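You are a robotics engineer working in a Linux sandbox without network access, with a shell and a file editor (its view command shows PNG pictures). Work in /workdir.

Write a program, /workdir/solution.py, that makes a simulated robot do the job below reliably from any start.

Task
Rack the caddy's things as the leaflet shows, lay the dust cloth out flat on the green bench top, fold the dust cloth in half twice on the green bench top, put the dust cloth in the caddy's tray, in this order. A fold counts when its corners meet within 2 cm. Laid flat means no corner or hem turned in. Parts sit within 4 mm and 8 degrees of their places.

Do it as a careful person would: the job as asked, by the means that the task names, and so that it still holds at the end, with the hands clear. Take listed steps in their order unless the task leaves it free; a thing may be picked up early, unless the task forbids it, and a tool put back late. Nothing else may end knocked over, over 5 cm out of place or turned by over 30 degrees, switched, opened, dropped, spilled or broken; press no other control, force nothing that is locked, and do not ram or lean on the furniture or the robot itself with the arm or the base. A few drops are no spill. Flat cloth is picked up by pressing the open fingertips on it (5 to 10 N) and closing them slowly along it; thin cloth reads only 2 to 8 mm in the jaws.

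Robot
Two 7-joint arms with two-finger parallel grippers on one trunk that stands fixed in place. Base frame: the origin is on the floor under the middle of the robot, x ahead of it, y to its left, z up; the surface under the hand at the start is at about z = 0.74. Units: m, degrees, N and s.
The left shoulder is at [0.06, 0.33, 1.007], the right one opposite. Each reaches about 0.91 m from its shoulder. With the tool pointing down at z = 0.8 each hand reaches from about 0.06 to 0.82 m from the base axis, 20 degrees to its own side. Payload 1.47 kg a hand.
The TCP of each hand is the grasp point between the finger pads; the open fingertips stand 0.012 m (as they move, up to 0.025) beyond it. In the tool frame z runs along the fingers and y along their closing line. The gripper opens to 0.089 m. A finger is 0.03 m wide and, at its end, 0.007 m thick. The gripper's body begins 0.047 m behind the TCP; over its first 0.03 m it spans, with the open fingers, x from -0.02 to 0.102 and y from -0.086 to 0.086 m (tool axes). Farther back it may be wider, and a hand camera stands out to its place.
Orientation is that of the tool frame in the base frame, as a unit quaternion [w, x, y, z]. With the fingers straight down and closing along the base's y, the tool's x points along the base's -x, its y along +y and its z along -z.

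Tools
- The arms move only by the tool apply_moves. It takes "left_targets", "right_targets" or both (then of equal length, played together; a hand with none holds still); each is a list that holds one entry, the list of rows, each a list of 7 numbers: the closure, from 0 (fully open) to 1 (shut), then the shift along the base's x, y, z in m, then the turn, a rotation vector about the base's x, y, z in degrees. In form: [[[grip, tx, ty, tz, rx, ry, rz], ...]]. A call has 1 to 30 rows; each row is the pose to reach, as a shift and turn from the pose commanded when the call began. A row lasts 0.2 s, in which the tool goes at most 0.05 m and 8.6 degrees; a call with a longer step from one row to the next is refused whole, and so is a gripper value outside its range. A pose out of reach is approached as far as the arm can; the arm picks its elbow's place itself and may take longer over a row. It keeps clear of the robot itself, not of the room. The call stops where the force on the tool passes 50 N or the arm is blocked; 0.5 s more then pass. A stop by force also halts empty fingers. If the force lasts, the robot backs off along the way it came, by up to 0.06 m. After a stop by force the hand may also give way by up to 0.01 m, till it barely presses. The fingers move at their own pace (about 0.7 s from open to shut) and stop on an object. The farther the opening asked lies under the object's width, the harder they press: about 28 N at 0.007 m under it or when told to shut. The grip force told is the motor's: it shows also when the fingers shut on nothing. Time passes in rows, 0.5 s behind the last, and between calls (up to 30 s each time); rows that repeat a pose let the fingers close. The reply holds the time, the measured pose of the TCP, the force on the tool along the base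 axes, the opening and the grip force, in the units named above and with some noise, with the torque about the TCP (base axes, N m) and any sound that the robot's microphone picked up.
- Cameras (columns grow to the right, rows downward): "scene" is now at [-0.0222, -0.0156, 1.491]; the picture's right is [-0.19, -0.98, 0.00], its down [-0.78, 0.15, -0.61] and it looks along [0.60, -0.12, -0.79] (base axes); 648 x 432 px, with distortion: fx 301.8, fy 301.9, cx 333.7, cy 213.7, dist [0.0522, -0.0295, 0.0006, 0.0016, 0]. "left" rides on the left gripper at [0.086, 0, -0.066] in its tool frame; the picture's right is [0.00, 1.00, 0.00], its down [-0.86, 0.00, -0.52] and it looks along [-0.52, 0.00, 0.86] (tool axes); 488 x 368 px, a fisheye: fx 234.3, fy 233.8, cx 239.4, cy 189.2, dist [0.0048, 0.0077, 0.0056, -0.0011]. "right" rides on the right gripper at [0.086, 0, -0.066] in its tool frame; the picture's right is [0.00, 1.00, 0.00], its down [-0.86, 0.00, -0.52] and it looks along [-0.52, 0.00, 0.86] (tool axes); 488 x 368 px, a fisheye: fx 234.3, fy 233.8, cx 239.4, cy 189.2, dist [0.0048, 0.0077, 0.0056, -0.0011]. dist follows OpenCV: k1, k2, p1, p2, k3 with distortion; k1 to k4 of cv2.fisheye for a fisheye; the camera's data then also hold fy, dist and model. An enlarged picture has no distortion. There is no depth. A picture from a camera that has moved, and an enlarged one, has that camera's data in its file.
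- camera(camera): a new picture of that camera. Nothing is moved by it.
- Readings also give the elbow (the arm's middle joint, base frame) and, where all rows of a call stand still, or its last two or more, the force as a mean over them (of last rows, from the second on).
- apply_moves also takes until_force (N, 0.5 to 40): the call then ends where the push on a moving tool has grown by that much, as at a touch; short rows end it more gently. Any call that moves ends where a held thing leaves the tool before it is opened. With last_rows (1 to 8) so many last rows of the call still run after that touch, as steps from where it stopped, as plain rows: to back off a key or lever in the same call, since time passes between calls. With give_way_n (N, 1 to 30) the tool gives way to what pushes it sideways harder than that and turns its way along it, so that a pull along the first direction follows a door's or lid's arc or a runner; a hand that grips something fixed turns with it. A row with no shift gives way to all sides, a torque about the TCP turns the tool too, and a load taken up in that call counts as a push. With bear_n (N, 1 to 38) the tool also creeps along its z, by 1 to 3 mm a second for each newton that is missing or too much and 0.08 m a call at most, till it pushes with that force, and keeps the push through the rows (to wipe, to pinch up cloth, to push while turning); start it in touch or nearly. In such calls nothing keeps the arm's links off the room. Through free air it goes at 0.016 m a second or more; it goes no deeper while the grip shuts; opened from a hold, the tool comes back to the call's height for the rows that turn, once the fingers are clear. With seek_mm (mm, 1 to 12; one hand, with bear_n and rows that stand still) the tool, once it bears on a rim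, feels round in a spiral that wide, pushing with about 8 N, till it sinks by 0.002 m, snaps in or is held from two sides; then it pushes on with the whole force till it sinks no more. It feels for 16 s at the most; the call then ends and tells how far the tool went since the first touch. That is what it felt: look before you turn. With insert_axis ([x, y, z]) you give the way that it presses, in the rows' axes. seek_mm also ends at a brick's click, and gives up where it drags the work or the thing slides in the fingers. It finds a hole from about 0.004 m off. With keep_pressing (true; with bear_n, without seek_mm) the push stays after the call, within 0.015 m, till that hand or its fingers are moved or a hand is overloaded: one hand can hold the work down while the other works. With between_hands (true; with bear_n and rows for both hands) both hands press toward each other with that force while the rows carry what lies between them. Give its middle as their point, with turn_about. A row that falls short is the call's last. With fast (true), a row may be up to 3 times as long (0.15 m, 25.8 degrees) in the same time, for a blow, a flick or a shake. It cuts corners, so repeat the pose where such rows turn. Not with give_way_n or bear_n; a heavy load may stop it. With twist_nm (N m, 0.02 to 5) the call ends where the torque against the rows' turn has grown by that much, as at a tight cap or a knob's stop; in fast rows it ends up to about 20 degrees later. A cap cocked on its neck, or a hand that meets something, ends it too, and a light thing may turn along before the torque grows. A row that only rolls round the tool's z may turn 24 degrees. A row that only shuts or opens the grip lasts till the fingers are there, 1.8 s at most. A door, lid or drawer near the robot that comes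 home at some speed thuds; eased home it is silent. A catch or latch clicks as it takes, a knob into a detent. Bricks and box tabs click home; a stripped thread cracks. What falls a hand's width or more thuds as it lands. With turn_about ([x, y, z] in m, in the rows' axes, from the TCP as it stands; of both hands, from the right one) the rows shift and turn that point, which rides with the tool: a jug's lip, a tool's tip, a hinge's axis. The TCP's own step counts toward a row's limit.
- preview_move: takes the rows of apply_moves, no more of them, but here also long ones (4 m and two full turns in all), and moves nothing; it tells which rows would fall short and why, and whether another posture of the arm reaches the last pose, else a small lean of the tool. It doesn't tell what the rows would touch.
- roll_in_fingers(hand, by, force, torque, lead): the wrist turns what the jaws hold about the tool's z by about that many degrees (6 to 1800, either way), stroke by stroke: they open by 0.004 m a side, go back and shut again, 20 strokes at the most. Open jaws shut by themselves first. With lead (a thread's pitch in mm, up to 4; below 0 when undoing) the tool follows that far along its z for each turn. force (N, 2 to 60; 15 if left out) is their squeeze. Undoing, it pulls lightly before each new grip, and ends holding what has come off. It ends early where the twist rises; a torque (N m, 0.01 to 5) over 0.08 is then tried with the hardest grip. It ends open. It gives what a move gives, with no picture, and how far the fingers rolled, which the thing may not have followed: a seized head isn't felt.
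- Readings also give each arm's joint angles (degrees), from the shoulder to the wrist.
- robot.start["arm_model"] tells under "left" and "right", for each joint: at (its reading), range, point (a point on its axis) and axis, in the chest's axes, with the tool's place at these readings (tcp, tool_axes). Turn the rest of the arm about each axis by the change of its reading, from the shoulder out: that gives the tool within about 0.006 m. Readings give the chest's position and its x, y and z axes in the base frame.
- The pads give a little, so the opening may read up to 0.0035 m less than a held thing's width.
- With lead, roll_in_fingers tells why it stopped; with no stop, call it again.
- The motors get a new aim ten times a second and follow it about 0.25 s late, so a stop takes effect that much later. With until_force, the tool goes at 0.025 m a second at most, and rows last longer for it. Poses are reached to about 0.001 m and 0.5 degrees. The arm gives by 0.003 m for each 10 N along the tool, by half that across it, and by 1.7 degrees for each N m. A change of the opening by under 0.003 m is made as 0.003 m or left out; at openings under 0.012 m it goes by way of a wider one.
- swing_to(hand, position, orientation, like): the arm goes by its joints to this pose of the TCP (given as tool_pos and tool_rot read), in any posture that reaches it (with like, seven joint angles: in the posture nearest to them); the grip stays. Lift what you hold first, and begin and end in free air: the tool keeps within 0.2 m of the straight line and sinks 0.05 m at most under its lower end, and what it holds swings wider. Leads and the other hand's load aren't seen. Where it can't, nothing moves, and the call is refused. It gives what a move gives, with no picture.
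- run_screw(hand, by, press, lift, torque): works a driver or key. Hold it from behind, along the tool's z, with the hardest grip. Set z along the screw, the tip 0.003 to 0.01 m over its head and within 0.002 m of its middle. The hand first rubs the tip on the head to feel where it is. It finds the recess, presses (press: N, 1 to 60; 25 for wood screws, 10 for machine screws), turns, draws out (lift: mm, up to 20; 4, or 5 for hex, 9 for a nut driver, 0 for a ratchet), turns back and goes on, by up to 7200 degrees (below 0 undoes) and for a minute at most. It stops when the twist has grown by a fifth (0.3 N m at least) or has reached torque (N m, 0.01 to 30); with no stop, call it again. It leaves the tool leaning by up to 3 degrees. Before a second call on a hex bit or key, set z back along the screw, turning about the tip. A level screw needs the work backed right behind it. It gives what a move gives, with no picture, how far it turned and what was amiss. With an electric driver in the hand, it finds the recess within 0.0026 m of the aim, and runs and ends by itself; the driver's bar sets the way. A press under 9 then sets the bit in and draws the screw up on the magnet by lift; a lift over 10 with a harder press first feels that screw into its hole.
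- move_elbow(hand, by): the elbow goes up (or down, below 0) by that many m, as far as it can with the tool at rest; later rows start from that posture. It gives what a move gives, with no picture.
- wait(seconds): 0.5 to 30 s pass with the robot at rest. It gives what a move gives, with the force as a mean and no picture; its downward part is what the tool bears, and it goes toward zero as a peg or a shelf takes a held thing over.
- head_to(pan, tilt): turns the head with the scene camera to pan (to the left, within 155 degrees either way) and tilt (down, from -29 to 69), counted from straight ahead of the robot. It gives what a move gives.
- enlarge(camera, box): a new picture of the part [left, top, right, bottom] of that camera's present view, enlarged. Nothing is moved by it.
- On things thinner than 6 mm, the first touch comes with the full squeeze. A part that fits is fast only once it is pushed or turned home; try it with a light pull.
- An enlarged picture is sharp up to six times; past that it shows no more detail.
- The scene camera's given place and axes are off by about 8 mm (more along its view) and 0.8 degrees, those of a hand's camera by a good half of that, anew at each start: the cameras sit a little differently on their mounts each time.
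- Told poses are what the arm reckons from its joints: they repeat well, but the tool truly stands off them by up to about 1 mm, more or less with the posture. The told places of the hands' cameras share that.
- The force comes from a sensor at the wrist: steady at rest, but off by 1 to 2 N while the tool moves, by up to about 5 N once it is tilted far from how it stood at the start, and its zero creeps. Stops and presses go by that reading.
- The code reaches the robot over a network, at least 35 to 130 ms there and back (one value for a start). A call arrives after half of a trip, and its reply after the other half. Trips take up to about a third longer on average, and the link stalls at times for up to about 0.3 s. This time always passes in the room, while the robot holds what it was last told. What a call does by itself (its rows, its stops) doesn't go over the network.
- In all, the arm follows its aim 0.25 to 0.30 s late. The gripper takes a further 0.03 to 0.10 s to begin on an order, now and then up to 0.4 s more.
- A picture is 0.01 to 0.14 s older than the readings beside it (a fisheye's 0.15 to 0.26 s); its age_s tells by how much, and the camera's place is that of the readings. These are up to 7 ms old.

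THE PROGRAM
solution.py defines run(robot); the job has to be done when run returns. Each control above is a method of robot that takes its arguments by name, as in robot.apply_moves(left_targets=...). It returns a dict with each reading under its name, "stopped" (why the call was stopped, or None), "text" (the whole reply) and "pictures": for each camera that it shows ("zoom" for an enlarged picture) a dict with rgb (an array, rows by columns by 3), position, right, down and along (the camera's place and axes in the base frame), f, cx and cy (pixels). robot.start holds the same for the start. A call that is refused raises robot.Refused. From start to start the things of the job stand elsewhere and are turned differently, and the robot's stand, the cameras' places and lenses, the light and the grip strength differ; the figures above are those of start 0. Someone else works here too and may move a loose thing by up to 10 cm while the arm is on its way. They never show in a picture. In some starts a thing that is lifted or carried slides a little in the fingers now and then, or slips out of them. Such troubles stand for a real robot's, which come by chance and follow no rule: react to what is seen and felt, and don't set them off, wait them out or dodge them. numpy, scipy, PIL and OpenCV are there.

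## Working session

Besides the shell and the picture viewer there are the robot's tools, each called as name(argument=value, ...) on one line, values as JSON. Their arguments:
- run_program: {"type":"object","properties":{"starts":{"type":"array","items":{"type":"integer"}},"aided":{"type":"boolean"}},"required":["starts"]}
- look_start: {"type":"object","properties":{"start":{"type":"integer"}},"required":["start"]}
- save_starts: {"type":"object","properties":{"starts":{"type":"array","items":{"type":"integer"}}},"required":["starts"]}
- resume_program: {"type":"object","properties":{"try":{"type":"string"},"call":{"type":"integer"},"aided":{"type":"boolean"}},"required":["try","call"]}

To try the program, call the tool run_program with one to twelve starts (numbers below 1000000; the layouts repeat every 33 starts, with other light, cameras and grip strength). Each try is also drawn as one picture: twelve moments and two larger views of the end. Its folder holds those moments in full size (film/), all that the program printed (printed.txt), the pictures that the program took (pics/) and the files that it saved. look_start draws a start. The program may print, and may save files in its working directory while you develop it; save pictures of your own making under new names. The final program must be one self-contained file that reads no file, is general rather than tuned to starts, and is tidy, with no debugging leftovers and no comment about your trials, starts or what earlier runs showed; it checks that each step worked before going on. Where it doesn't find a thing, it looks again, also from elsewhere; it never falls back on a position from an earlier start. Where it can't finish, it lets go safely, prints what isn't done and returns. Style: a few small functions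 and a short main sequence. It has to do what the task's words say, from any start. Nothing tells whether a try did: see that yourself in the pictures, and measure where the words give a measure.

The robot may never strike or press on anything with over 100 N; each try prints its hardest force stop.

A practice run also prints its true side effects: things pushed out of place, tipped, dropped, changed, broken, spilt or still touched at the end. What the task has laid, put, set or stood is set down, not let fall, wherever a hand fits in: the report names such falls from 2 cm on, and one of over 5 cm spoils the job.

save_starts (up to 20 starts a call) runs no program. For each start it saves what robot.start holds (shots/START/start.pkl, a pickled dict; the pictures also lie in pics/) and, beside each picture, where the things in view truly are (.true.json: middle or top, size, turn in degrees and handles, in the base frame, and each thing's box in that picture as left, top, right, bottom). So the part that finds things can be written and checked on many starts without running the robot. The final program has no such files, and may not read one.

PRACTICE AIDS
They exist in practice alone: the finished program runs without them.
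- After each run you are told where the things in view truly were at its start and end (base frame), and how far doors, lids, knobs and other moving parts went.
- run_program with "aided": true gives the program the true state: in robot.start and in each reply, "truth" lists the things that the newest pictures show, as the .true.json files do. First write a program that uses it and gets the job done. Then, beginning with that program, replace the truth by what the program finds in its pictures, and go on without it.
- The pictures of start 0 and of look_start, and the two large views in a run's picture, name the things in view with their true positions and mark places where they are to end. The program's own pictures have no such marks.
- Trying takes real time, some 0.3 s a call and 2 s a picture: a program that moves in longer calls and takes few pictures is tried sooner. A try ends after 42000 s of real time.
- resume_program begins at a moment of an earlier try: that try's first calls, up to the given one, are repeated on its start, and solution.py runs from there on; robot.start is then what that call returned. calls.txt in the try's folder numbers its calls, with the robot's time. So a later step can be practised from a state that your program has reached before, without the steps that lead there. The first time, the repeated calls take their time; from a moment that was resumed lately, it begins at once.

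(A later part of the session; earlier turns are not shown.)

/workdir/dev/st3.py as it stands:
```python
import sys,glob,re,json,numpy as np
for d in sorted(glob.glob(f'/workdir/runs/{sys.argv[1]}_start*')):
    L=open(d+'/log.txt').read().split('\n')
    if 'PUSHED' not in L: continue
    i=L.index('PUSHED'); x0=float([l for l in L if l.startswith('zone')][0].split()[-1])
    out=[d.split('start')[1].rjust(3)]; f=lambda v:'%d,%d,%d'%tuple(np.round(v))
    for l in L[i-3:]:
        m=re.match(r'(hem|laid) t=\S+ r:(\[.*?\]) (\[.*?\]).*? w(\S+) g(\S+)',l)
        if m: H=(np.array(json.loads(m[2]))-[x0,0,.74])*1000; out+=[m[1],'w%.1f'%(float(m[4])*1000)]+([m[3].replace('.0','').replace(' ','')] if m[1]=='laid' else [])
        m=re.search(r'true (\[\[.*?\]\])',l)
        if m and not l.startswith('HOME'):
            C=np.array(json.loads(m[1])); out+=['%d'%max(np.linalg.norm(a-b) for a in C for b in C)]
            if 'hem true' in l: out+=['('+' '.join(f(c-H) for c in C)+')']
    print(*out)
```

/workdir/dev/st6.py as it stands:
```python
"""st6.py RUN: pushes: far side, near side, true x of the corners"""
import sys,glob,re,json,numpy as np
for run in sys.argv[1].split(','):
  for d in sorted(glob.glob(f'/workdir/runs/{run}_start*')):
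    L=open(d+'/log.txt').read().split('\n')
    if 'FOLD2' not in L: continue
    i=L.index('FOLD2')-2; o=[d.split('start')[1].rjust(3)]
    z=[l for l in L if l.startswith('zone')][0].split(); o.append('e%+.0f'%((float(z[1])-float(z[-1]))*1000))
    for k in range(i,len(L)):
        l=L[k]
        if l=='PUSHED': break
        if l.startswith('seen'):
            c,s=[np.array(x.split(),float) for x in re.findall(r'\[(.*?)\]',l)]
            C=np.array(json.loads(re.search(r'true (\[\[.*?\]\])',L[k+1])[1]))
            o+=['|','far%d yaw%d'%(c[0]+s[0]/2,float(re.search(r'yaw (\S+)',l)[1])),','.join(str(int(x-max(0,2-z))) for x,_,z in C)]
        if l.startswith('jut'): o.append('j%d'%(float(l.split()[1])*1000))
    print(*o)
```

run_program(starts=[66,67,2,69,70,72,41,108,109,111,131,44], aided=true)

```text
start 66: the program ran to its end; ended at 519 s after 264 calls; force stops 0; side effects: none; picture: runs/027_start66/film.png
truly, at the start (base frame, m): blue tester pot middle [0.452, -0.427, 0.774], turned -7.0 degrees; green tester pot middle [0.47, -0.282, 0.774], turned -7.0 degrees; red tester pot middle [0.615, -0.3, 0.774], turned -7.0 degrees; roller sleeve middle [0.606, -0.373, 0.796], turned -97.0 degrees; roller sleeve middle [0.597, -0.445, 0.796], turned -97.0 degrees; yellow edging tape middle [0.539, -0.324, 0.758], turned -97.0 degrees; purple edging tape middle [0.529, -0.403, 0.758], turned -97.0 degrees; sanding sponge middle [0.461, -0.355, 0.783], turned 173.0 degrees; dust cloth middle [0.606, 0.198, 0.757], its own corners [[0.7, 0.323, 0.745], [0.493, 0.284, 0.745], [0.498, 0.08, 0.755], [0.723, 0.114, 0.745]], 43% lying open; green bench top top [0.721, -0.12, 0.74], turned -90.0 degrees; caddy's tray top [0.534, -0.364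, 0.746], turned -97.0 degrees; cloth tray middle [0.606, 0.196, 0.748], turned -81.0 degrees; paint caddy middle [0.59, -0.371, 0.775], turned -97.0 degrees
truly, at the end (base frame, m): blue tester pot middle [0.687, -0.319, 0.774], turned 66.0 degrees; green tester pot middle [0.676, -0.389, 0.774], turned 75.0 degrees; red tester pot middle [0.667, -0.461, 0.774], turned 72.0 degrees; roller sleeve middle [0.72, -0.486, 0.816], turned -103.0 degrees; roller sleeve middle [0.744, -0.307, 0.816], turned -102.0 degrees; yellow edging tape middle [0.737, -0.361, 0.778], turned -128.0 degrees; purple edging tape middle [0.737, -0.361, 0.802], turned -109.0 degrees; sanding sponge middle [0.728, -0.427, 0.783], turned 83.0 degrees; dust cloth middle [0.514, -0.345, 0.759], its own corners [[0.435, -0.275, 0.747], [0.439, -0.284, 0.749], [0.445, -0.28, 0.749], [0.453, -0.272, 0.751]], 20% lying open; green bench top top [0.721, -0.12, 0.74], turned -90.0 degrees; caddy's tray top [0.531, -0.37, 0.746], turned -97.0 degrees; cloth tray middle [0.606, 0.196, 0.748], turned -81.0 degrees

start 67: the program ran to its end; ended at 392 s after 207 calls; force stops 1, the hardest at 50 N; side effects: dust cloth is still touched; picture: runs/027_start67/film.png
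truly, at the start (base frame, m): blue tester pot middle [0.573, -0.278, 0.774], turned -121.0 degrees; green tester pot middle [0.699, -0.352, 0.774], turned -121.0 degrees; red tester pot middle [0.625, -0.478, 0.774], turned -121.0 degrees; roller sleeve middle [0.562, -0.441, 0.796], turned 149.0 degrees; roller sleeve middle [0.499, -0.403, 0.796], turned 149.0 degrees; yellow edging tape middle [0.634, -0.398, 0.758], turned 149.0 degrees; purple edging tape middle [0.565, -0.357, 0.758], turned 149.0 degrees; sanding sponge middle [0.636, -0.315, 0.783], turned 59.0 degrees; dust cloth middle [0.593, 0.341, 0.757], its own corners [[0.716, 0.437, 0.745], [0.506, 0.453, 0.745], [0.458, 0.255, 0.755], [0.684, 0.23, 0.745]], 42% lying open; green bench top top [0.721, 0.03, 0.74], turned -90.0 degrees; caddy's tray top [0.599, -0.378, 0.746], turned 149.0 degrees; paint caddy middle [0.57, -0.427, 0.775], turned 149.0 degrees; cloth tray middle [0.593, 0.339, 0.748], turned -96.0 degrees
truly, at the end (base frame, m): blue tester pot middle [0.551, -0.243, 0.774], turned -131.0 degrees; green tester pot middle [0.691, -0.334, 0.774], turned -120.0 degrees; red tester pot middle [0.621, -0.463, 0.774], turned -116.0 degrees; roller sleeve middle [0.416, -0.497, 0.816], turned 152.0 degrees; roller sleeve middle [0.517, -0.508, 0.798], turned -158.0 degrees; yellow edging tape middle [0.526, -0.556, 0.778], turned 126.0 degrees; purple edging tape middle [0.527, -0.558, 0.802], turned 147.0 degrees; sanding sponge middle [0.466, -0.529, 0.785], turned 152.0 degrees; dust cloth middle [0.59, -0.351, 0.761], its own corners [[0.592, -0.269, 0.784], [0.591, -0.275, 0.785], [0.595, -0.267, 0.783], [0.6, -0.26, 0.784]], 20% lying open; green bench top top [0.721, 0.03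, 0.74], turned -90.0 degrees; caddy's tray top [0.59, -0.359, 0.746], turned 152.0 degrees; paint caddy middle [0.563, -0.41, 0.775], turned 152.0 degrees; cloth tray middle [0.597, 0.342, 0.748], turned -94.0 degrees

start 2: the program ran to its end; ended at 505 s after 262 calls; force stops 0; side effects: none; picture: runs/027_start2/film.png
truly, at the start (base frame, m): blue tester pot middle [0.77, -0.356, 0.774], turned 174.0 degrees; green tester pot middle [0.755, -0.501, 0.774], turned 174.0 degrees; red tester pot middle [0.61, -0.487, 0.774], turned 174.0 degrees; roller sleeve middle [0.617, -0.414, 0.796], turned 84.0 degrees; roller sleeve middle [0.625, -0.342, 0.796], turned 84.0 degrees; yellow edging tape middle [0.686, -0.461, 0.758], turned 84.0 degrees; purple edging tape middle [0.694, -0.382, 0.758], turned 84.0 degrees; sanding sponge middle [0.763, -0.429, 0.783], turned -6.0 degrees; dust cloth middle [0.575, 0.127, 0.757], its own corners [[0.709, 0.208, 0.745], [0.502, 0.249, 0.745], [0.431, 0.059, 0.755], [0.652, 0.006, 0.745]], 43% lying open; green bench top top [0.721, -0.12, 0.74], turned -90.0 degrees; caddy's tray top [0.69, -0.421, 0.746], turned 84.0 degrees; cloth tray middle [0.575, 0.125, 0.748], turned -103.0 degrees
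truly, at the end (base frame, m): blue tester pot middle [0.535, -0.485, 0.774], turned -92.0 degrees; green tester pot middle [0.542, -0.414, 0.774], turned -106.0 degrees; red tester pot middle [0.548, -0.342, 0.774], turned -129.0 degrees; roller sleeve middle [0.495, -0.319, 0.816], turned 88.0 degrees; roller sleeve middle [0.479, -0.498, 0.816], turned 84.0 degrees; yellow edging tape middle [0.482, -0.445, 0.778], turned 54.0 degrees; purple edging tape middle [0.483, -0.445, 0.802], turned 76.0 degrees; sanding sponge middle [0.488, -0.379, 0.783], turned 85.0 degrees; dust cloth middle [0.705, -0.434, 0.754], its own corners [[0.789, -0.363, 0.747], [0.778, -0.361, 0.749], [0.788, -0.356, 0.75], [0.783, -0.363, 0.752]], 25% lying open; green bench top top [0.721, -0.12, 0.74], turned -90.0 degrees; caddy's tray top [0.689, -0.427, 0.746], turned 85.0 degrees

start 69: the program ran to its end; ended at 517 s after 277 calls; force stops 0; side effects: none; picture: runs/027_start69/film.png
truly, at the start (base frame, m): blue tester pot middle [0.771, -0.338, 0.774], turned 156.0 degrees; green tester pot middle [0.711, -0.471, 0.774], turned 156.0 degrees; red tester pot middle [0.578, -0.412, 0.774], turned 156.0 degrees; roller sleeve middle [0.608, -0.345, 0.796], turned 66.0 degrees; roller sleeve middle [0.637, -0.279, 0.796], turned 66.0 degrees; yellow edging tape middle [0.658, -0.412, 0.758], turned 66.0 degrees; purple edging tape middle [0.691, -0.338, 0.758], turned 66.0 degrees; sanding sponge middle [0.741, -0.404, 0.783], turned -24.0 degrees; dust cloth middle [0.586, 0.356, 0.757], its own corners [[0.717, 0.442, 0.745], [0.509, 0.475, 0.745], [0.445, 0.281, 0.755], [0.668, 0.238, 0.745]], 43% lying open; green bench top top [0.721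, 0.08, 0.74], turned -90.0 degrees; caddy's tray top [0.674, -0.375, 0.746], turned 66.0 degrees
truly, at the end (base frame, m): blue tester pot middle [0.509, -0.389, 0.774], turned 72.0 degrees; green tester pot middle [0.537, -0.323, 0.774], turned 79.0 degrees; red tester pot middle [0.566, -0.257, 0.774], turned 60.0 degrees; roller sleeve middle [0.452, -0.384, 0.816], turned 69.0 degrees; roller sleeve middle [0.523, -0.218, 0.816], turned 68.0 degrees; yellow edging tape middle [0.472, -0.334, 0.778], turned 114.0 degrees; purple edging tape middle [0.473, -0.334, 0.802], turned 84.0 degrees; sanding sponge middle [0.499, -0.273, 0.783], turned -112.0 degrees; dust cloth middle [0.687, -0.372, 0.757], its own corners [[0.784, -0.327, 0.747], [0.772, -0.321, 0.749], [0.776, -0.326, 0.749], [0.784, -0.333, 0.752]], 23% lying open; green bench top top [0.721, 0.08, 0.74], turned -90.0 degrees; caddy's tray top [0.673, -0.38, 0.746], turned 67.0 degrees; cloth tray middle [0.586, 0.354, 0.748], turned -100.0 degrees

start 70: the program ran to its end; ended at 372 s after 194 calls; force stops 1, the hardest at 50 N; side effects: cd caddy is still touched; picture: runs/027_start70/film.png
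truly, at the start (base frame, m): blue tester pot middle [0.593, -0.114, 0.774], turned -105.0 degrees; green tester pot middle [0.734, -0.152, 0.774], turned -105.0 degrees; red tester pot middle [0.695, -0.293, 0.774], turned -105.0 degrees; roller sleeve middle [0.625, -0.274, 0.796], turned 165.0 degrees; roller sleeve middle [0.554, -0.255, 0.796], turned 165.0 degrees; yellow edging tape middle [0.683, -0.214, 0.758], turned 165.0 degrees; purple edging tape middle [0.605, -0.193, 0.758], turned 165.0 degrees; sanding sponge middle [0.663, -0.133, 0.783], turned 75.0 degrees; dust cloth middle [0.607, 0.275, 0.757], its own corners [[0.651, 0.425, 0.745], [0.471, 0.315, 0.745], [0.547, 0.126, 0.755], [0.746, 0.238, 0.745]], 43% lying open; green bench top top [0.721, -0.02, 0.74], turned -90.0 degrees; caddy's tray top [0.644, -0.204, 0.746], turned 165.0 degrees; paint caddy middle [0.629, -0.259, 0.775], turned 165.0 degrees; cloth tray middle [0.608, 0.273, 0.748], turned -60.0 degrees
truly, at the end (base frame, m): blue tester pot middle [0.711, -0.536, 0.774], turned -12.0 degrees; green tester pot middle [0.64, -0.523, 0.774], turned -16.0 degrees; red tester pot middle [0.569, -0.51, 0.774], turned -60.0 degrees; roller sleeve middle [0.542, -0.562, 0.816], turned 168.0 degrees; roller sleeve middle [0.719, -0.593, 0.816], turned 171.0 degrees; yellow edging tape middle [0.665, -0.584, 0.778], turned 137.0 degrees; purple edging tape middle [0.665, -0.584, 0.802], turned 161.0 degrees; sanding sponge middle [0.6, -0.572, 0.783], turned -11.0 degrees; dust cloth middle [0.565, -0.086, 0.742], its own corners [[0.751, 0.066, 0.741], [0.423, 0.102, 0.741], [0.384, -0.235, 0.741], [0.711, -0.258, 0.741]], 97% lying open; green bench top top [0.721, -0.02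, 0.74], turned -90.0 degrees; caddy's tray top [0.667, -0.378, 0.746], turned 170.0 degrees; paint caddy middle [0.656, -0.434, 0.775], turned 170.0 degrees; cloth tray middle [0.608, 0.273, 0.748], turned -60.0 degrees; leaflet middle [0.92, -0.017, 0.873], turned -94.0 degrees

start 72: the program ran to its end; ended at 484 s after 265 calls; force stops 0; side effects: none; picture: runs/027_start72/film.png
truly, at the start (base frame, m): blue tester pot middle [0.44, -0.435, 0.774], turned -36.0 degrees; green tester pot middle [0.525, -0.317, 0.774], turned -36.0 degrees; red tester pot middle [0.644, -0.402, 0.774], turned -36.0 degrees; roller sleeve middle [0.601, -0.461, 0.796], turned -126.0 degrees; roller sleeve middle [0.559, -0.52, 0.796], turned -126.0 degrees; yellow edging tape middle [0.565, -0.386, 0.758], turned -126.0 degrees; purple edging tape middle [0.518, -0.451, 0.758], turned -126.0 degrees; sanding sponge middle [0.483, -0.376, 0.783], turned 144.0 degrees; dust cloth middle [0.55, 0.362, 0.757], its own corners [[0.678, 0.452, 0.745], [0.469, 0.479, 0.745], [0.412, 0.283, 0.755], [0.636, 0.247, 0.745]], 43% lying open; green bench top top [0.671, -0.02, 0.74], turned -90.0 degrees; caddy's tray top [0.542, -0.419, 0.746], turned -126.0 degrees; paint caddy middle [0.588, -0.452, 0.775], turned -126.0 degrees; leaflet middle [0.83, -0.012, 0.873], turned -91.0 degrees; cloth tray middle [0.55, 0.36, 0.748], turned -98.0 degrees
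truly, at the end (base frame, m): blue tester pot middle [0.703, -0.443, 0.774], turned 59.0 degrees; green tester pot middle [0.661, -0.502, 0.774], turned 47.0 degrees; red tester pot middle [0.621, -0.562, 0.774], turned 13.0 degrees; roller sleeve middle [0.659, -0.608, 0.816], turned -118.0 degrees; roller sleeve middle [0.759, -0.458, 0.816], turned -121.0 degrees; yellow edging tape middle [0.729, -0.503, 0.778], turned -153.0 degrees; purple edging tape middle [0.729, -0.503, 0.802], turned -133.0 degrees; sanding sponge middle [0.692, -0.559, 0.783], turned -124.0 degrees; dust cloth middle [0.532, -0.408, 0.753], its own corners [[0.522, -0.299, 0.747], [0.518, -0.307, 0.749], [0.515, -0.305, 0.75], [0.517, -0.312, 0.753]], 25% lying open; green bench top top [0.671, -0.02, 0.74], turned -90.0 degrees; caddy's tray top [0.54, -0.42, 0.746], turned -124.0 degrees; cloth tray middle [0.55, 0.36, 0.748], turned -98.0 degrees

start 41: the program ran to its end; ended at 482 s after 253 calls; force stops 0; side effects: none; picture: runs/027_start41/film.png
truly, at the start (base frame, m): blue tester pot middle [0.546, -0.115, 0.774], turned -100.0 degrees; green tester pot middle [0.69, -0.14, 0.774], turned -100.0 degrees; red tester pot middle [0.665, -0.284, 0.774], turned -100.0 degrees; roller sleeve middle [0.593, -0.272, 0.796], turned 170.0 degrees; roller sleeve middle [0.521, -0.259, 0.796], turned 170.0 degrees; yellow edging tape middle [0.645, -0.206, 0.758], turned 170.0 degrees; purple edging tape middle [0.566, -0.193, 0.758], turned 170.0 degrees; sanding sponge middle [0.618, -0.128, 0.783], turned 80.0 degrees; dust cloth middle [0.656, 0.343, 0.757], its own corners [[0.741, 0.474, 0.745], [0.537, 0.421, 0.745], [0.556, 0.218, 0.755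], [0.778, 0.268, 0.745]], 42% lying open; green bench top top [0.771, -0.02, 0.74], turned -90.0 degrees; caddy's tray top [0.606, -0.2, 0.746], turned 170.0 degrees; paint caddy middle [0.596, -0.256, 0.775], turned 170.0 degrees; cloth tray middle [0.656, 0.341, 0.748], turned -77.0 degrees; leaflet middle [0.906, -0.039, 0.873], turned -88.0 degrees
truly, at the end (base frame, m): blue tester pot middle [0.649, -0.364, 0.774], turned -13.0 degrees; green tester pot middle [0.581, -0.35, 0.774], turned -20.0 degrees; red tester pot middle [0.51, -0.338, 0.774], turned -59.0 degrees; roller sleeve middle [0.482, -0.389, 0.816], turned 170.0 degrees; roller sleeve middle [0.658, -0.421, 0.816], turned 169.0 degrees; yellow edging tape middle [0.604, -0.413, 0.778], turned 137.0 degrees; purple edging tape middle [0.604, -0.412, 0.802], turned -177.0 degrees; sanding sponge middle [0.541, -0.402, 0.783], turned -10.0 degrees; dust cloth middle [0.601, -0.197, 0.753], its own corners [[0.55, -0.107, 0.747], [0.547, -0.114, 0.749], [0.548, -0.102, 0.748], [0.54, -0.117, 0.753]], 25% lying open; green bench top top [0.771, -0.02, 0.74], turned -90.0 degrees; caddy's tray top [0.606, -0.205, 0.746], turned 170.0 degrees; cloth tray middle [0.656, 0.341, 0.748], turned -77.0 degrees

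start 108: the program ran to its end; ended at 462 s after 254 calls; force stops 0; side effects: none; picture: runs/027_start108/film.png
truly, at the start (base frame, m): blue tester pot middle [0.617, -0.566, 0.774], turned 76.0 degrees; green tester pot middle [0.475, -0.532, 0.774], turned 76.0 degrees; red tester pot middle [0.51, -0.39, 0.774], turned 76.0 degrees; roller sleeve middle [0.581, -0.407, 0.796], turned -14.0 degrees; roller sleeve middle [0.652, -0.424, 0.796], turned -14.0 degrees; yellow edging tape middle [0.525, -0.469, 0.758], turned -14.0 degrees; purple edging tape middle [0.603, -0.488, 0.758], turned -14.0 degrees; sanding sponge middle [0.546, -0.549, 0.783], turned -104.0 degrees; dust cloth middle [0.708, 0.27, 0.757], its own corners [[0.775, 0.411, 0.745], [0.58, 0.331, 0.745], [0.626, 0.133, 0.755], [0.84, 0.212, 0.745]], 43% lying open; green bench top top [0.721, -0.07, 0.74], turned -90.0 degrees; caddy's tray top [0.564, -0.478, 0.746], turned -14.0 degrees
truly, at the end (base frame, m): blue tester pot middle [0.526, -0.322, 0.774], turned -12.0 degrees; green tester pot middle [0.597, -0.338, 0.774], turned -5.0 degrees; red tester pot middle [0.667, -0.355, 0.774], turned 54.0 degrees; roller sleeve middle [0.521, -0.263, 0.816], turned -12.0 degrees; roller sleeve middle [0.696, -0.304, 0.816], turned -10.0 degrees; yellow edging tape middle [0.574, -0.275, 0.778], turned 32.0 degrees; purple edging tape middle [0.575, -0.275, 0.802], turned 3.0 degrees; sanding sponge middle [0.639, -0.289, 0.783], turned -14.0 degrees; dust cloth middle [0.558, -0.476, 0.756], its own corners [[0.509, -0.382, 0.756], [0.503, -0.393, 0.753], [0.498, -0.396, 0.756], [0.502, -0.392, 0.758]], 24% lying open; green bench top top [0.721,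 -0.07, 0.74], turned -90.0 degrees; caddy's tray top [0.563, -0.48, 0.746], turned -13.0 degrees

start 109: the program ran to its end; ended at 469 s after 242 calls; force stops 0; side effects: none; picture: runs/027_start109/film.png
truly, at the start (base frame, m): blue tester pot middle [0.452, -0.516, 0.774], turned -1.0 degrees; green tester pot middle [0.454, -0.37, 0.774], turned -1.0 degrees; red tester pot middle [0.6, -0.372, 0.774], turned -1.0 degrees; roller sleeve middle [0.599, -0.445, 0.796], turned -91.0 degrees; roller sleeve middle [0.598, -0.518, 0.796], turned -91.0 degrees; yellow edging tape middle [0.527, -0.404, 0.758], turned -91.0 degrees; purple edging tape middle [0.526, -0.484, 0.758], turned -91.0 degrees; sanding sponge middle [0.453, -0.443, 0.783], turned 179.0 degrees; dust cloth middle [0.587, 0.28, 0.757], its own corners [[0.711, 0.376, 0.745], [0.501, 0.393, 0.745], [0.452, 0.195, 0.755], [0.678, 0.169, 0.745]], 42% lying open; green bench top top [0.721, -0.02, 0.74], turned -90.0 degrees; caddy's tray top [0.526, -0.444, 0.746], turned -91.0 degrees; paint caddy middle [0.583, -0.445, 0.775], turned -91.0 degrees; cloth tray middle [0.587, 0.278, 0.748], turned -96.0 degrees; leaflet middle [0.862, -0.042, 0.873], turned -93.0 degrees
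truly, at the end (base frame, m): blue tester pot middle [0.661, -0.377, 0.774], turned -83.0 degrees; green tester pot middle [0.66, -0.448, 0.774], turned -83.0 degrees; red tester pot middle [0.658, -0.52, 0.774], turned -23.0 degrees; roller sleeve middle [0.718, -0.36, 0.816], turned -93.0 degrees; roller sleeve middle [0.713, -0.54, 0.816], turned -93.0 degrees; yellow edging tape middle [0.716, -0.414, 0.778], turned -43.0 degrees; purple edging tape middle [0.717, -0.413, 0.802], turned -72.0 degrees; sanding sponge middle [0.715, -0.481, 0.783], turned 89.0 degrees; dust cloth middle [0.512, -0.443, 0.757], its own corners [[0.449, -0.362, 0.759], [0.442, -0.371, 0.757], [0.439, -0.369, 0.76], [0.453, -0.358, 0.76]], 23% lying open; green bench top top [0.721, -0.02, 0.74], turned -90.0 degrees; caddy's tray top [0.513, -0.445, 0.746], turned -91.0 degrees; cloth tray middle [0.587, 0.278, 0.748], turned -96.0 degrees

start 111: the program ran to its end; ended at 489 s after 261 calls; force stops 0; side effects: none; picture: runs/027_start111/film.png
truly, at the start (base frame, m): blue tester pot middle [0.621, -0.763, 0.774], turned 63.0 degrees; green tester pot middle [0.49, -0.697, 0.774], turned 63.0 degrees; red tester pot middle [0.556, -0.567, 0.774], turned 63.0 degrees; roller sleeve middle [0.621, -0.6, 0.796], turned -27.0 degrees; roller sleeve middle [0.686, -0.633, 0.796], turned -27.0 degrees; yellow edging tape middle [0.553, -0.647, 0.758], turned -27.0 degrees; purple edging tape middle [0.624, -0.683, 0.758], turned -27.0 degrees; sanding sponge middle [0.556, -0.73, 0.783], turned -117.0 degrees; dust cloth middle [0.605, 0.165, 0.757], its own corners [[0.709, 0.282, 0.745], [0.5, 0.261, 0.745], [0.487, 0.057, 0.755], [0.714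, 0.072, 0.745]], 42% lying open; green bench top top [0.721, -0.12, 0.74], turned -90.0 degrees; caddy's tray top [0.588, -0.665, 0.746], turned -27.0 degrees; cloth tray middle [0.605, 0.163, 0.748], turned -85.0 degrees; paint caddy middle [0.614, -0.614, 0.775], turned -27.0 degrees; leaflet middle [0.867, -0.013, 0.873], turned -91.0 degrees
truly, at the end (base frame, m): blue tester pot middle [0.587, -0.501, 0.774], turned -56.0 degrees; green tester pot middle [0.651, -0.532, 0.774], turned -18.0 degrees; red tester pot middle [0.716, -0.566, 0.774], turned -42.0 degrees; roller sleeve middle [0.596, -0.443, 0.816], turned -27.0 degrees; roller sleeve middle [0.757, -0.523, 0.816], turned -27.0 degrees; yellow edging tape middle [0.644, -0.466, 0.778], turned 23.0 degrees; purple edging tape middle [0.644, -0.467, 0.802], turned -8.0 degrees; sanding sponge middle [0.703, -0.495, 0.783], turned -26.0 degrees; dust cloth middle [0.591, -0.659, 0.751], its own corners [[0.555, -0.553, 0.747], [0.55, -0.56, 0.748], [0.547, -0.55, 0.75], [0.547, -0.556, 0.752]], 27% lying open; green bench top top [0.721, -0.12, 0.74], turned -90.0 degrees; caddy's tray top [0.587, -0.666, 0.746], turned -26.0 degrees

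start 131: the program ran to its end; ended at 472 s after 250 calls; force stops 0; side effects: none; picture: runs/027_start131/film.png
truly, at the start (base frame, m): blue tester pot middle [0.469, -0.366, 0.774], turned -74.0 degrees; green tester pot middle [0.61, -0.325, 0.774], turned -74.0 degrees; red tester pot middle [0.651, -0.465, 0.774], turned -74.0 degrees; roller sleeve middle [0.58, -0.485, 0.796], turned -164.0 degrees; roller sleeve middle [0.51, -0.506, 0.796], turned -164.0 degrees; yellow edging tape middle [0.599, -0.404, 0.758], turned -164.0 degrees; purple edging tape middle [0.521, -0.427, 0.758], turned -164.0 degrees; sanding sponge middle [0.54, -0.345, 0.783], turned 106.0 degrees; dust cloth middle [0.523, 0.187, 0.757], its own corners [[0.638, 0.293, 0.745], [0.427, 0.291, 0.745], [0.396, 0.09, 0.755], [0.624, 0.084, 0.745]], 43% lying open; green bench top top [0.671, -0.12, 0.74], turned -90.0 degrees; caddy's tray top [0.56, -0.415, 0.746], turned -164.0 degrees; cloth tray middle [0.523, 0.185, 0.748], turned -91.0 degrees; leaflet middle [0.827, -0.034, 0.873], turned -96.0 degrees; paint caddy middle [0.576, -0.47, 0.775], turned -164.0 degrees
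truly, at the end (base frame, m): blue tester pot middle [0.672, -0.537, 0.774], turned 19.0 degrees; green tester pot middle [0.604, -0.559, 0.774], turned 7.0 degrees; red tester pot middle [0.537, -0.581, 0.774], turned -22.0 degrees; roller sleeve middle [0.537, -0.64, 0.816], turned -160.0 degrees; roller sleeve middle [0.707, -0.584, 0.816], turned -160.0 degrees; yellow edging tape middle [0.655, -0.601, 0.778], turned 169.0 degrees; purple edging tape middle [0.655, -0.601, 0.802], turned -171.0 degrees; sanding sponge middle [0.594, -0.622, 0.783], turned -162.0 degrees; dust cloth middle [0.564, -0.41, 0.757], its own corners [[0.608, -0.314, 0.747], [0.601, -0.319, 0.749], [0.606, -0.317, 0.749], [0.616, -0.321, 0.751]], 23% lying open; green bench top top [0.671, -0.12, 0.74], turned -90.0 degrees; caddy's tray top [0.559, -0.418, 0.746], turned -162.0 degrees; cloth tray middle [0.523, 0.185, 0.748], turned -91.0 degrees

start 44: the program ran to its end; ended at 518 s after 266 calls; force stops 0; side effects: none; picture: runs/027_start44/film.png
truly, at the start (base frame, m): blue tester pot middle [0.413, -0.173, 0.774], turned -38.0 degrees; green tester pot middle [0.502, -0.058, 0.774], turned -38.0 degrees; red tester pot middle [0.617, -0.147, 0.774], turned -38.0 degrees; roller sleeve middle [0.573, -0.205, 0.796], turned -128.0 degrees; roller sleeve middle [0.528, -0.262, 0.796], turned -128.0 degrees; yellow edging tape middle [0.539, -0.128, 0.758], turned -128.0 degrees; purple edging tape middle [0.49, -0.192, 0.758], turned -128.0 degrees; sanding sponge middle [0.457, -0.116, 0.783], turned 142.0 degrees; dust cloth middle [0.618, 0.216, 0.757], its own corners [[0.719, 0.336, 0.745], [0.51, 0.308, 0.745], [0.504, 0.105,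 0.755], [0.731, 0.127, 0.745]], 42% lying open; green bench top top [0.671, -0.02, 0.74], turned -90.0 degrees; caddy's tray top [0.515, -0.16, 0.746], turned -128.0 degrees; cloth tray middle [0.619, 0.214, 0.748], turned -84.0 degrees; paint caddy middle [0.56, -0.195, 0.775], turned -128.0 degrees
truly, at the end (base frame, m): blue tester pot middle [0.68, -0.202, 0.774], turned 53.0 degrees; green tester pot middle [0.636, -0.259, 0.774], turned 46.0 degrees; red tester pot middle [0.591, -0.316, 0.774], turned 8.0 degrees; roller sleeve middle [0.625, -0.364, 0.816], turned -130.0 degrees; roller sleeve middle [0.734, -0.221, 0.816], turned -128.0 degrees; yellow edging tape middle [0.702, -0.265, 0.778], turned -152.0 degrees; purple edging tape middle [0.702, -0.265, 0.802], turned -140.0 degrees; sanding sponge middle [0.66, -0.317, 0.783], turned 52.0 degrees; dust cloth middle [0.515, -0.153, 0.757], its own corners [[0.493, -0.053, 0.747], [0.489, -0.061, 0.749], [0.498, -0.057, 0.749], [0.509, -0.053, 0.749]], 23% lying open; green bench top top [0.671, -0.02, 0.74], turned -90.0 degrees; caddy's tray top [0.519, -0.168, 0.746], turned -128.0 degrees; cloth tray middle [0.619, 0.214, 0.748], turned -84.0 degrees
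```

```bash
cd /workdir; dev/py br.py 027; dev/py st3.py 027 | sed 's/(.*)//'; dev/py st6.py 027; grep -H "SHORT" runs/027_start*/log.txt | awk '{for(i=1;i<=NF;i++) if($i ~ /\]$/){print $1,$2,$3,$(i+1); break}}' | awk '$4>0.011' | sed 's/runs.027_start//; s/.log.txt:SHORT//'
```

```text
== 2(2) 0 take8 ins10 lay d85 d11 
  strip [  -8 -197] [13,-29 3,7 | -27,-365 3,4] 
  F[13,-30: 3,7 -9,-5 2,-5]=17 170x160 P[-17,-33: 2,8 -9,1 1,0,z10]=14 169x164 lay-95/-20/-90 I[75,-79: -2,-10 6,-9 -1,-5]=11 o.24 H=11 o.25
== 66(0) 0 take9 ins8 ~ !LOST lay d80 d13 
  strip [  -7 -108] [10,54 1,12 | -23,-277 0,3] 
  F[7,53: 1,12 5,1 14,7]=16 161x154 P[-27,50: 2,12 5,3 14,11]=18 163x156 lay-6/-15/0 I[-74,-102: -7,-5 -4,5 -12,13]=19 o.2 H=19 o.2
== 67(1) 0 take5 ins4 ~ !LOST !RACKING FAILED the sleeve was not found lay d84 d14 
  strip [-10   4] [8,166 3,8 | -26,-167 0,2] 
  F[7,166: 3,8 -2,1 2,7]=9 169x160 P[-19,163: 2,8 -2,2 2,9]=10 170x160 lay-30/-4/-90 !stopped in row 2 (right hand): the force on the tool passed its limit  !FAILED stopped in row 2 (right hand): the force on the tool passed its
== 69(3) 0 take9 ins9 ~ !LOST lay d83 d13 
  strip [-9 18] [12,182 3,9 | -27,-149 -1,2] 
  F[7,181: 2,9 1,-2 7,8]=14 164x156 P[-25,178: 2,9 0,0 6,11]=13 166x155 lay-113/-6/-90 I[93,-67: -1,-14 -4,-5 -7,-15]=17 o.23 H=17 o.23
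== 70(4) 0 take8 ins9 lay d90 d51 d15 !stopped in row 16 (right hand): the force on the tool passed its limit !FAILED stopped in row 16 (right hand): the force on the tool passed it
== 72(6) 0 take10 ins8 lay d85 d12 
  strip [-10 -32] [9,131 1,11 | -31,-202 3,4] 
  F[6,134: 1,11 -5,1 3,-2]=14 169x146 P[-22,132: 0,11 -6,1 2,-3]=16 169x145 lay-33/-11/0 I[-80,-82: -9,-2 0,-5 4,2]=15 o.25 H=15 o.25
== 108(9) 1 take8 ins10 lay d79 d12 
  strip [ -7 -61] [15,102 3,13 | -21,-229 -2,5] 
  F[13,107: 3,13 -4,-4 0,-3]=19 171x155 P[-18,106: 3,12 -5,-4 0,-2]=18 172x154 lay-12/-21/90 I[-77,71: 2,12 -4,-4 -2,1]=17 o.24 H=18 o.24
== 109(10) 1 take8 ins11 lay d88 d12 
  strip [-10 -32] [9,133 6,10 | -32,-201 3,6] 
  F[6,135: 5,10 -7,0 2,2]=16 172x149 P[-17,134: 5,10 -7,0 6,9]=16 172x152 lay-1/-14/0 I[-73,-72,z11: -9,7 -2,-3 -13,10]=17 o.23 H=18 o.23
== 111(12) 1 take9 ins9 ~ !LOST lay d83 d11 
  strip [  -7 -135] [14,29 2,9 | -30,-305 1,4] 
  F[11,30: 2,8 -7,4 -1,3]=10 168x166 P[-17,29: 2,8 -7,5 -2,2]=10 168x166 lay-26/-34/90 I[-81,77: 2,8 -7,7 -4,2]=10 o.27 H=11 o.27
== 131(32) 1 take8 ins8 lay d80 d13 
  strip [  -9 -121] [10,43 1,9 | -29,-287 1,0] 
  F[5,42: 1,9 -3,-2 6,8]=14 166x158 P[-21,42: 1,9 -3,0 6,12]=15 168x160 lay-71/-16/0 I[-69,-81: -8,-2 -6,-1 -14,7]=16 o.23 H=15 o.23
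== 41(8) 1 take8 ins9 lay d79 d11 
  strip [-8 14] [12,181 2,9 | -29,-152 1,3] 
  F[1,181: 3,10 -9,-1 -4,0]=17 171x160 P[-15,182: 2,9 -6,7 -5,-5]=18 171x157 lay-9/0/-90 I[73,-79: -1,-7 3,-10 7,6]=18 o.25 H=18 o.25
== 44(11) 1 take8 ins10 lay d84 d13 
  strip [-11 -97] [7,64 0,10 | -27,-267 0,2] 
  F[3,64: 0,10 0,3 9,11]=15 164x159 P[-22,63: 0,10 0,5 9,14]=17 166x160 lay-37/-18/0 I[-66,-81: -9,-3 -8,4 -18,10]=21 o.23 H=22 o.23
108 18 hem w5.9 21  20 20 laid w4.7 [77,27,-6] 20 17
109 15 hem w5.5 17  16 15 laid w5.5 [89,28,-0] 18 17
111 9 hem w5.1 18  14 14 laid w4.5 [64,26,-13] 19 9
131 15 hem w6.4 15  14 14 laid w5.3 [18,9,-26] 13 15
  2 13 hem w5.5 17  13 14 laid w4.9 [-5,-2,-28] 17 11
 41 18 hem w7.6 24  22 22 laid w6.9 [80,28,-5] 23 17
 44 17 hem w6.0 18  19 17 laid w5.2 [53,22,-17] 17 20
 66 18 hem w6.1 16  16 17 laid w5.8 [84,28,-3] 17 19
 67 9 hem w6.5 11  11 10 laid w4.7 [59,25,-14] 11
 69 13 hem w6.0 13  14 14 laid w5.3 [-24,-9,-26] 14 17
 72 15 hem w7.2 15  13 13 laid w5.6 [57,24,-16] 14 14
108 e+2 | far171 yaw-7 15,13,9,13 j-4 | far144 yaw-5 -16,-18,-23,-18 j27
109 e-1 | far164 yaw-4 10,6,-1,8 j3 | far144 yaw-3 -13,-17,-24,-11 j27
111 e+2 | far169 yaw-5 12,11,4,10 j-2 | far145 yaw-2 -16,-17,-24,-19 j27
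131 e+0 | far164 yaw-4 5,5,2,11 j-1 | far142 yaw0 -22,-21,-24,-15 j26
  2 e+1 | far168 yaw-8 15,13,4,15 j-4 | far142 yaw-4 -16,-17,-26,-16 j24
 41 e+1 | far157 yaw-8 3,1,-8,-3 j10 | far144 yaw0 -14,-15,-21,-20 j26
 44 e-2 | far158 yaw-5 2,3,3,12 j0 | far136 yaw-3 -30,-24,-22,-13 j25
 66 e+2 | far167 yaw-4 7,7,12,21 j-8 | far139 yaw-1 -34,-29,-22,-13 j26
 67 e-1 | far164 yaw-6 9,7,5,9 j0 | far143 yaw0 -18,-19,-21,-17 j25
 69 e+0 | far166 yaw-6 8,7,8,14 j-7 | far137 yaw-2 -29,-29,-25,-19 j28
 72 e-1 | far165 yaw-3 6,6,1,9 j-1 | far140 yaw-1 -25,-23,-28,-20 j27
67 right lay_packet 0.017
67 right lay_packet 0.017
```

```bash
cd /workdir; sed -n '/^RACKED/,$p' runs/027_start70/log.txt | cut -c1-220; grep -n -B12 -A14 "^LOST" runs/027_start67/log.txt | cut -c1-220
```

```text
RACKED 232.2
caddy [  0.6427  -0.2019 164.9731] 0.7041
wall [ 0.042  -0.1145] shift [ 0.    -0.247] lever 0.004 t=243.3 r:[0.6314, -0.0806, 0.7618] [165.0, 0.0, 0.0] F[0.2, 1.1, 0.4] T[0.02, 0.04, -0.07] w0.006 g27.4 
slid t=248.1 r:[0.6318, -0.3245, 0.7615] [165.0, -0.0, 0.0] F[0.0, 4.0, 0.8] T[0.15, 0.3, 0.04] w0.006 g27.7 
caddy [  0.6387  -0.4466 165.4749] 0.8
survey t 256.6 racked 8 loose 0 pu:0.84/1.0 sp:0.79/1.0 sl:0.68/1.0 sl:0.72/1.0 bl:0.83/1.0 gr:0.77/1.0 re:0.8/1.0
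  cerr [-1.3  0.4] 0.5 items bl(-73,146) gr(1,146) pu(-35,203) re(74,146) ro(91,202) ro(-90,202) sa(32,202) ye(-36,203)
zone 0.4 -0.105 true 0.401
foot [ 0.427 -0.186]
SHORT left pinch [  0.509   0.32    0.776 121.434   0.144  -0.212   0.   ] 0.005 0 [-4.5, 12.5, 5.6, 133.1, -1.8, 34.8, 123.8]
SHORT right pinch [  0.565   0.165   0.783 121.453 -14.958  26.199   0.   ] 0.008 1 [18.0, 61.2, 30.4, 63.5, 4.4, 57.6, -90.3]
pinched t=290.4 l:[0.5071, 0.3204, 0.7717] [121.0, -0.0, -0.0] F[-0.2, -0.1, -0.6] T[0.02, -0.03, 0.0] w0.0027 g3.3 r:[0.5623, 0.1629, 0.7753] [121.0, -15.0, 26.0] F[0.2, 0.3, -0.5] T[-0.02, 0.06, 0.03] w0.0027 g27.8 
taut 0.138 t=298.6 l:[0.5202, 0.0371, 1.1005] [90.0, 0.0, -0.0] F[-0.1, -1.0, 0.1] T[0.05, -0.01, 0.01] w0.0027 g3.6 r:[0.5206, -0.2456, 1.0995] [90.0, -0.0, -0.0] F[-0.1, 0.6, 0.1] T[0.04, -0.01, 0.03] w0.0027 g27.6 
seen t 318.4 c [ 126. -148.] size [250. 339.] yaw 3.4 area 0.769 dent 90
   true [[259, 49, 1], [-12, 37, -71], [-22, -287, -69], [255, -293, 1]] top 0.746 open 0.82 spread 438
SHORT right touch_down [ 0.752 -0.427  0.759 90.    10.     0.     0.   ] 0.007 1 [-9.8, 49.1, 1.9, 77.3, -0.1, 43.3, -98.3]
drawn t=331.8 l:[0.7231, 0.0345, 0.7421] [-90.0, 10.0, -0.0] F[-1.5, -0.3, 4.1] T[0.07, -0.01, 0.02] w0.0 g22.5 r:[0.7303, -0.2432, 0.7463] [90.0, 11.0, 0.0] F[-0.9, 1.8, 5.8] T[0.06, -0.02, 0.0] w0.0 g20.7 
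SHORT right withdraw [ 0.73  -0.273  0.87  90.    10.873  0.     0.   ] 0.007 0 [3.0, 34.7, 2.5, 84.7, -3.3, 50.1, -83.0]
seen t 343.4 c [143. -71.] size [324. 314.] yaw -12.3 area 0.841 dent 51
   true [[350, 52, 1], [21, 125, 1], [-26, -202, -45], [247, -216, 1]] top 0.773 open 0.92 spread 454
drawn t=355.3 l:[0.7248, 0.0329, 0.7418] [-90.0, 11.0, -0.0] F[-0.2, -1.9, 4.9] T[0.03, -0.01, 0.03] w0.0 g22.6 r:[0.7217, -0.2403, 0.7419] [90.0, 10.0, 0.0] F[-1.2, 4.0, 3.8] T[0.02, 0.02, -0.04] w0.0 g22.5 
SHORT left withdraw [  0.725   0.063   0.87  -89.837  10.631  -0.228   0.   ] 0.007 0 [12.1, 47.5, 18.6, 65.1, -20.6, 60.8, -57.2]
SHORT right withdraw [ 0.722 -0.27   0.87  90.163 10.308  0.258  0.   ] 0.005 0 [-0.5, 33.7, 7.1, 85.8, -6.1, 50.8, -81.6]
seen t 367.5 c [164. -89.] size [328. 325.] yaw -6.4 area 0.96 dent 15
   true [[350, 66, 1], [22, 102, 1], [-17, -235, 1], [310, -258, 1]] top 0.766 open 0.97 spread 475
FLAT
STOPPED stopped in row 16 (right hand): the force on the tool passed its limit at 50 N (the readings are from after the stop); t
FAILED stopped in row 16 (right hand): the force on the tool passed its limit at 50 N (the readings are from after the stop); the commanded pose is now the measured one
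fail t=371.6 l:[0.5838, 0.0604, 0.773] [-90.0, -0.0, 0.0] F[-1.2, -1.1, -1.3] T[0.15, -0.15, 0.01] w0.05 g0.1 r:[0.5829, -0.3231, 0.7739] [90.0, -0.0, -0.0] F[-1.3, -0.2, 4.1] T[-0.04, 0.17, 0.0] w0.0504 g1.2 
51-caddy [  0.5966  -0.3755 149.5191] 0.8052
52-survey t 129.7 racked 4 loose 4 sl:0.85/1.0 pu:0.84/1.0 sp:0.78/1.0 sl:0.71/1.0 sl?:0.75/0.93 bl?:0.8/1.0 gr?:0.81/1.0 re?:0.79/1.0
53-  cerr [-2.4  2.5] 0.5 items bl(74,-72) gr(-72,-74) pu(-36,202) re(-74,72) ro(88,202) ro(73,73) sa(29,202) ye(-36,202)
54-take sleeve room 0.036 yaw -179.5334
55-  truth sleeve off [-1.1  1.8] top 0.846 tip 0.89 tilt 0 yaw 149.0
56-gripped t=136.2 r:[0.4974, -0.4012, 0.8314] [-30.0, 0.0, 0.0] F[-0.2, -0.5, 1.6] T[0.03, -0.07, 0.0] w0.028 g3.0 
57-put sleeve room 0.037 yaw -180.0
58-STOPPED stopped in row 10 (right hand): the held thing left the tool; the commanded pose is now the measured one
59-carried t=142.5 r:[0.5709, -0.5961, 0.9141] [-31.0, 0.0, -0.0] F[-0.1, -0.2, 0.1] T[0.02, -0.02, 0.0] w0.0272 g0.0 
60-caddy [  0.5969  -0.3745 149.5153] 0.5273
61-held None (x) [0.2334 1.005 ]
62-  truth sleeve off [ 49.9 -76.1] top 0.855 tip 0.9141 tilt 36 yaw -167.0
63:LOST
64-caddy [  0.5968  -0.3746 149.6139] 0.7078
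65-survey t 146.4 racked 4 loose 3 sl:0.85/1.0 pu:0.73/0.8 sp:0.53/1.0 sl:0.7/1.0 sl?:0.44/0.5 bl?:0.79/1.0 gr?:0.81/1.0 re?:0.79/0.92
66-  cerr [-2.2  3.4] 0.6 items bl(74,-72) gr(-72,-74) pu(-37,203) re(-74,72) ro(88,202) ro(-6,162)T36 sa(30,205)T4 ye(-36,202)
67-caddy [  0.5972  -0.3759 149.5978] 0.8312
68-survey t 152.7 racked 4 loose 3 pu:0.57/0.76 sp:0.75/0.96 sl:0.73/1.0 bl?:0.82/1.0 gr?:0.79/1.0 re?:0.75/1.0
69-  cerr [-1.8  2.1] 0.6 items bl(74,-72) gr(-72,-74) pu(-37,203) re(-74,72) ro(88,202) ro(-6,162)T36 sa(30,205)T4 ye(-36,202)
70-caddy [  0.597   -0.3759 149.584 ] 0.7407
71-survey t 156.3 racked 4 loose 3 pu:0.58/0.69 sp:0.48/0.61 sl:0.47/0.36 bl?:0.85/1.0 gr?:0.84/1.0 re?:0.82/1.0
72-  cerr [-2.   2.1] 0.6 items bl(74,-72) gr(-72,-74) pu(-37,203) re(-74,72) ro(88,202) ro(-6,162)T36 sa(30,205)T4 ye(-36,202)
73-caddy [  0.5974  -0.3752 149.5548] 0.8593
74-survey t 162.8 racked 4 loose 3 sl?:0.33/0.12 bl?:0.78/0.9 gr?:0.78/1.0 re?:0.8/1.0 sl?:0.33/0.12
75-  cerr [-1.6  2.8] 0.6 items bl(74,-72) gr(-72,-74) pu(-37,203) re(-74,72) ro(88,202) ro(-6,162)T36 sa(30,205)T4 ye(-36,202)
76-RACKING FAILED the sleeve was not found
77-caddy [  0.5974  -0.3755 149.4357] 0.7208
```

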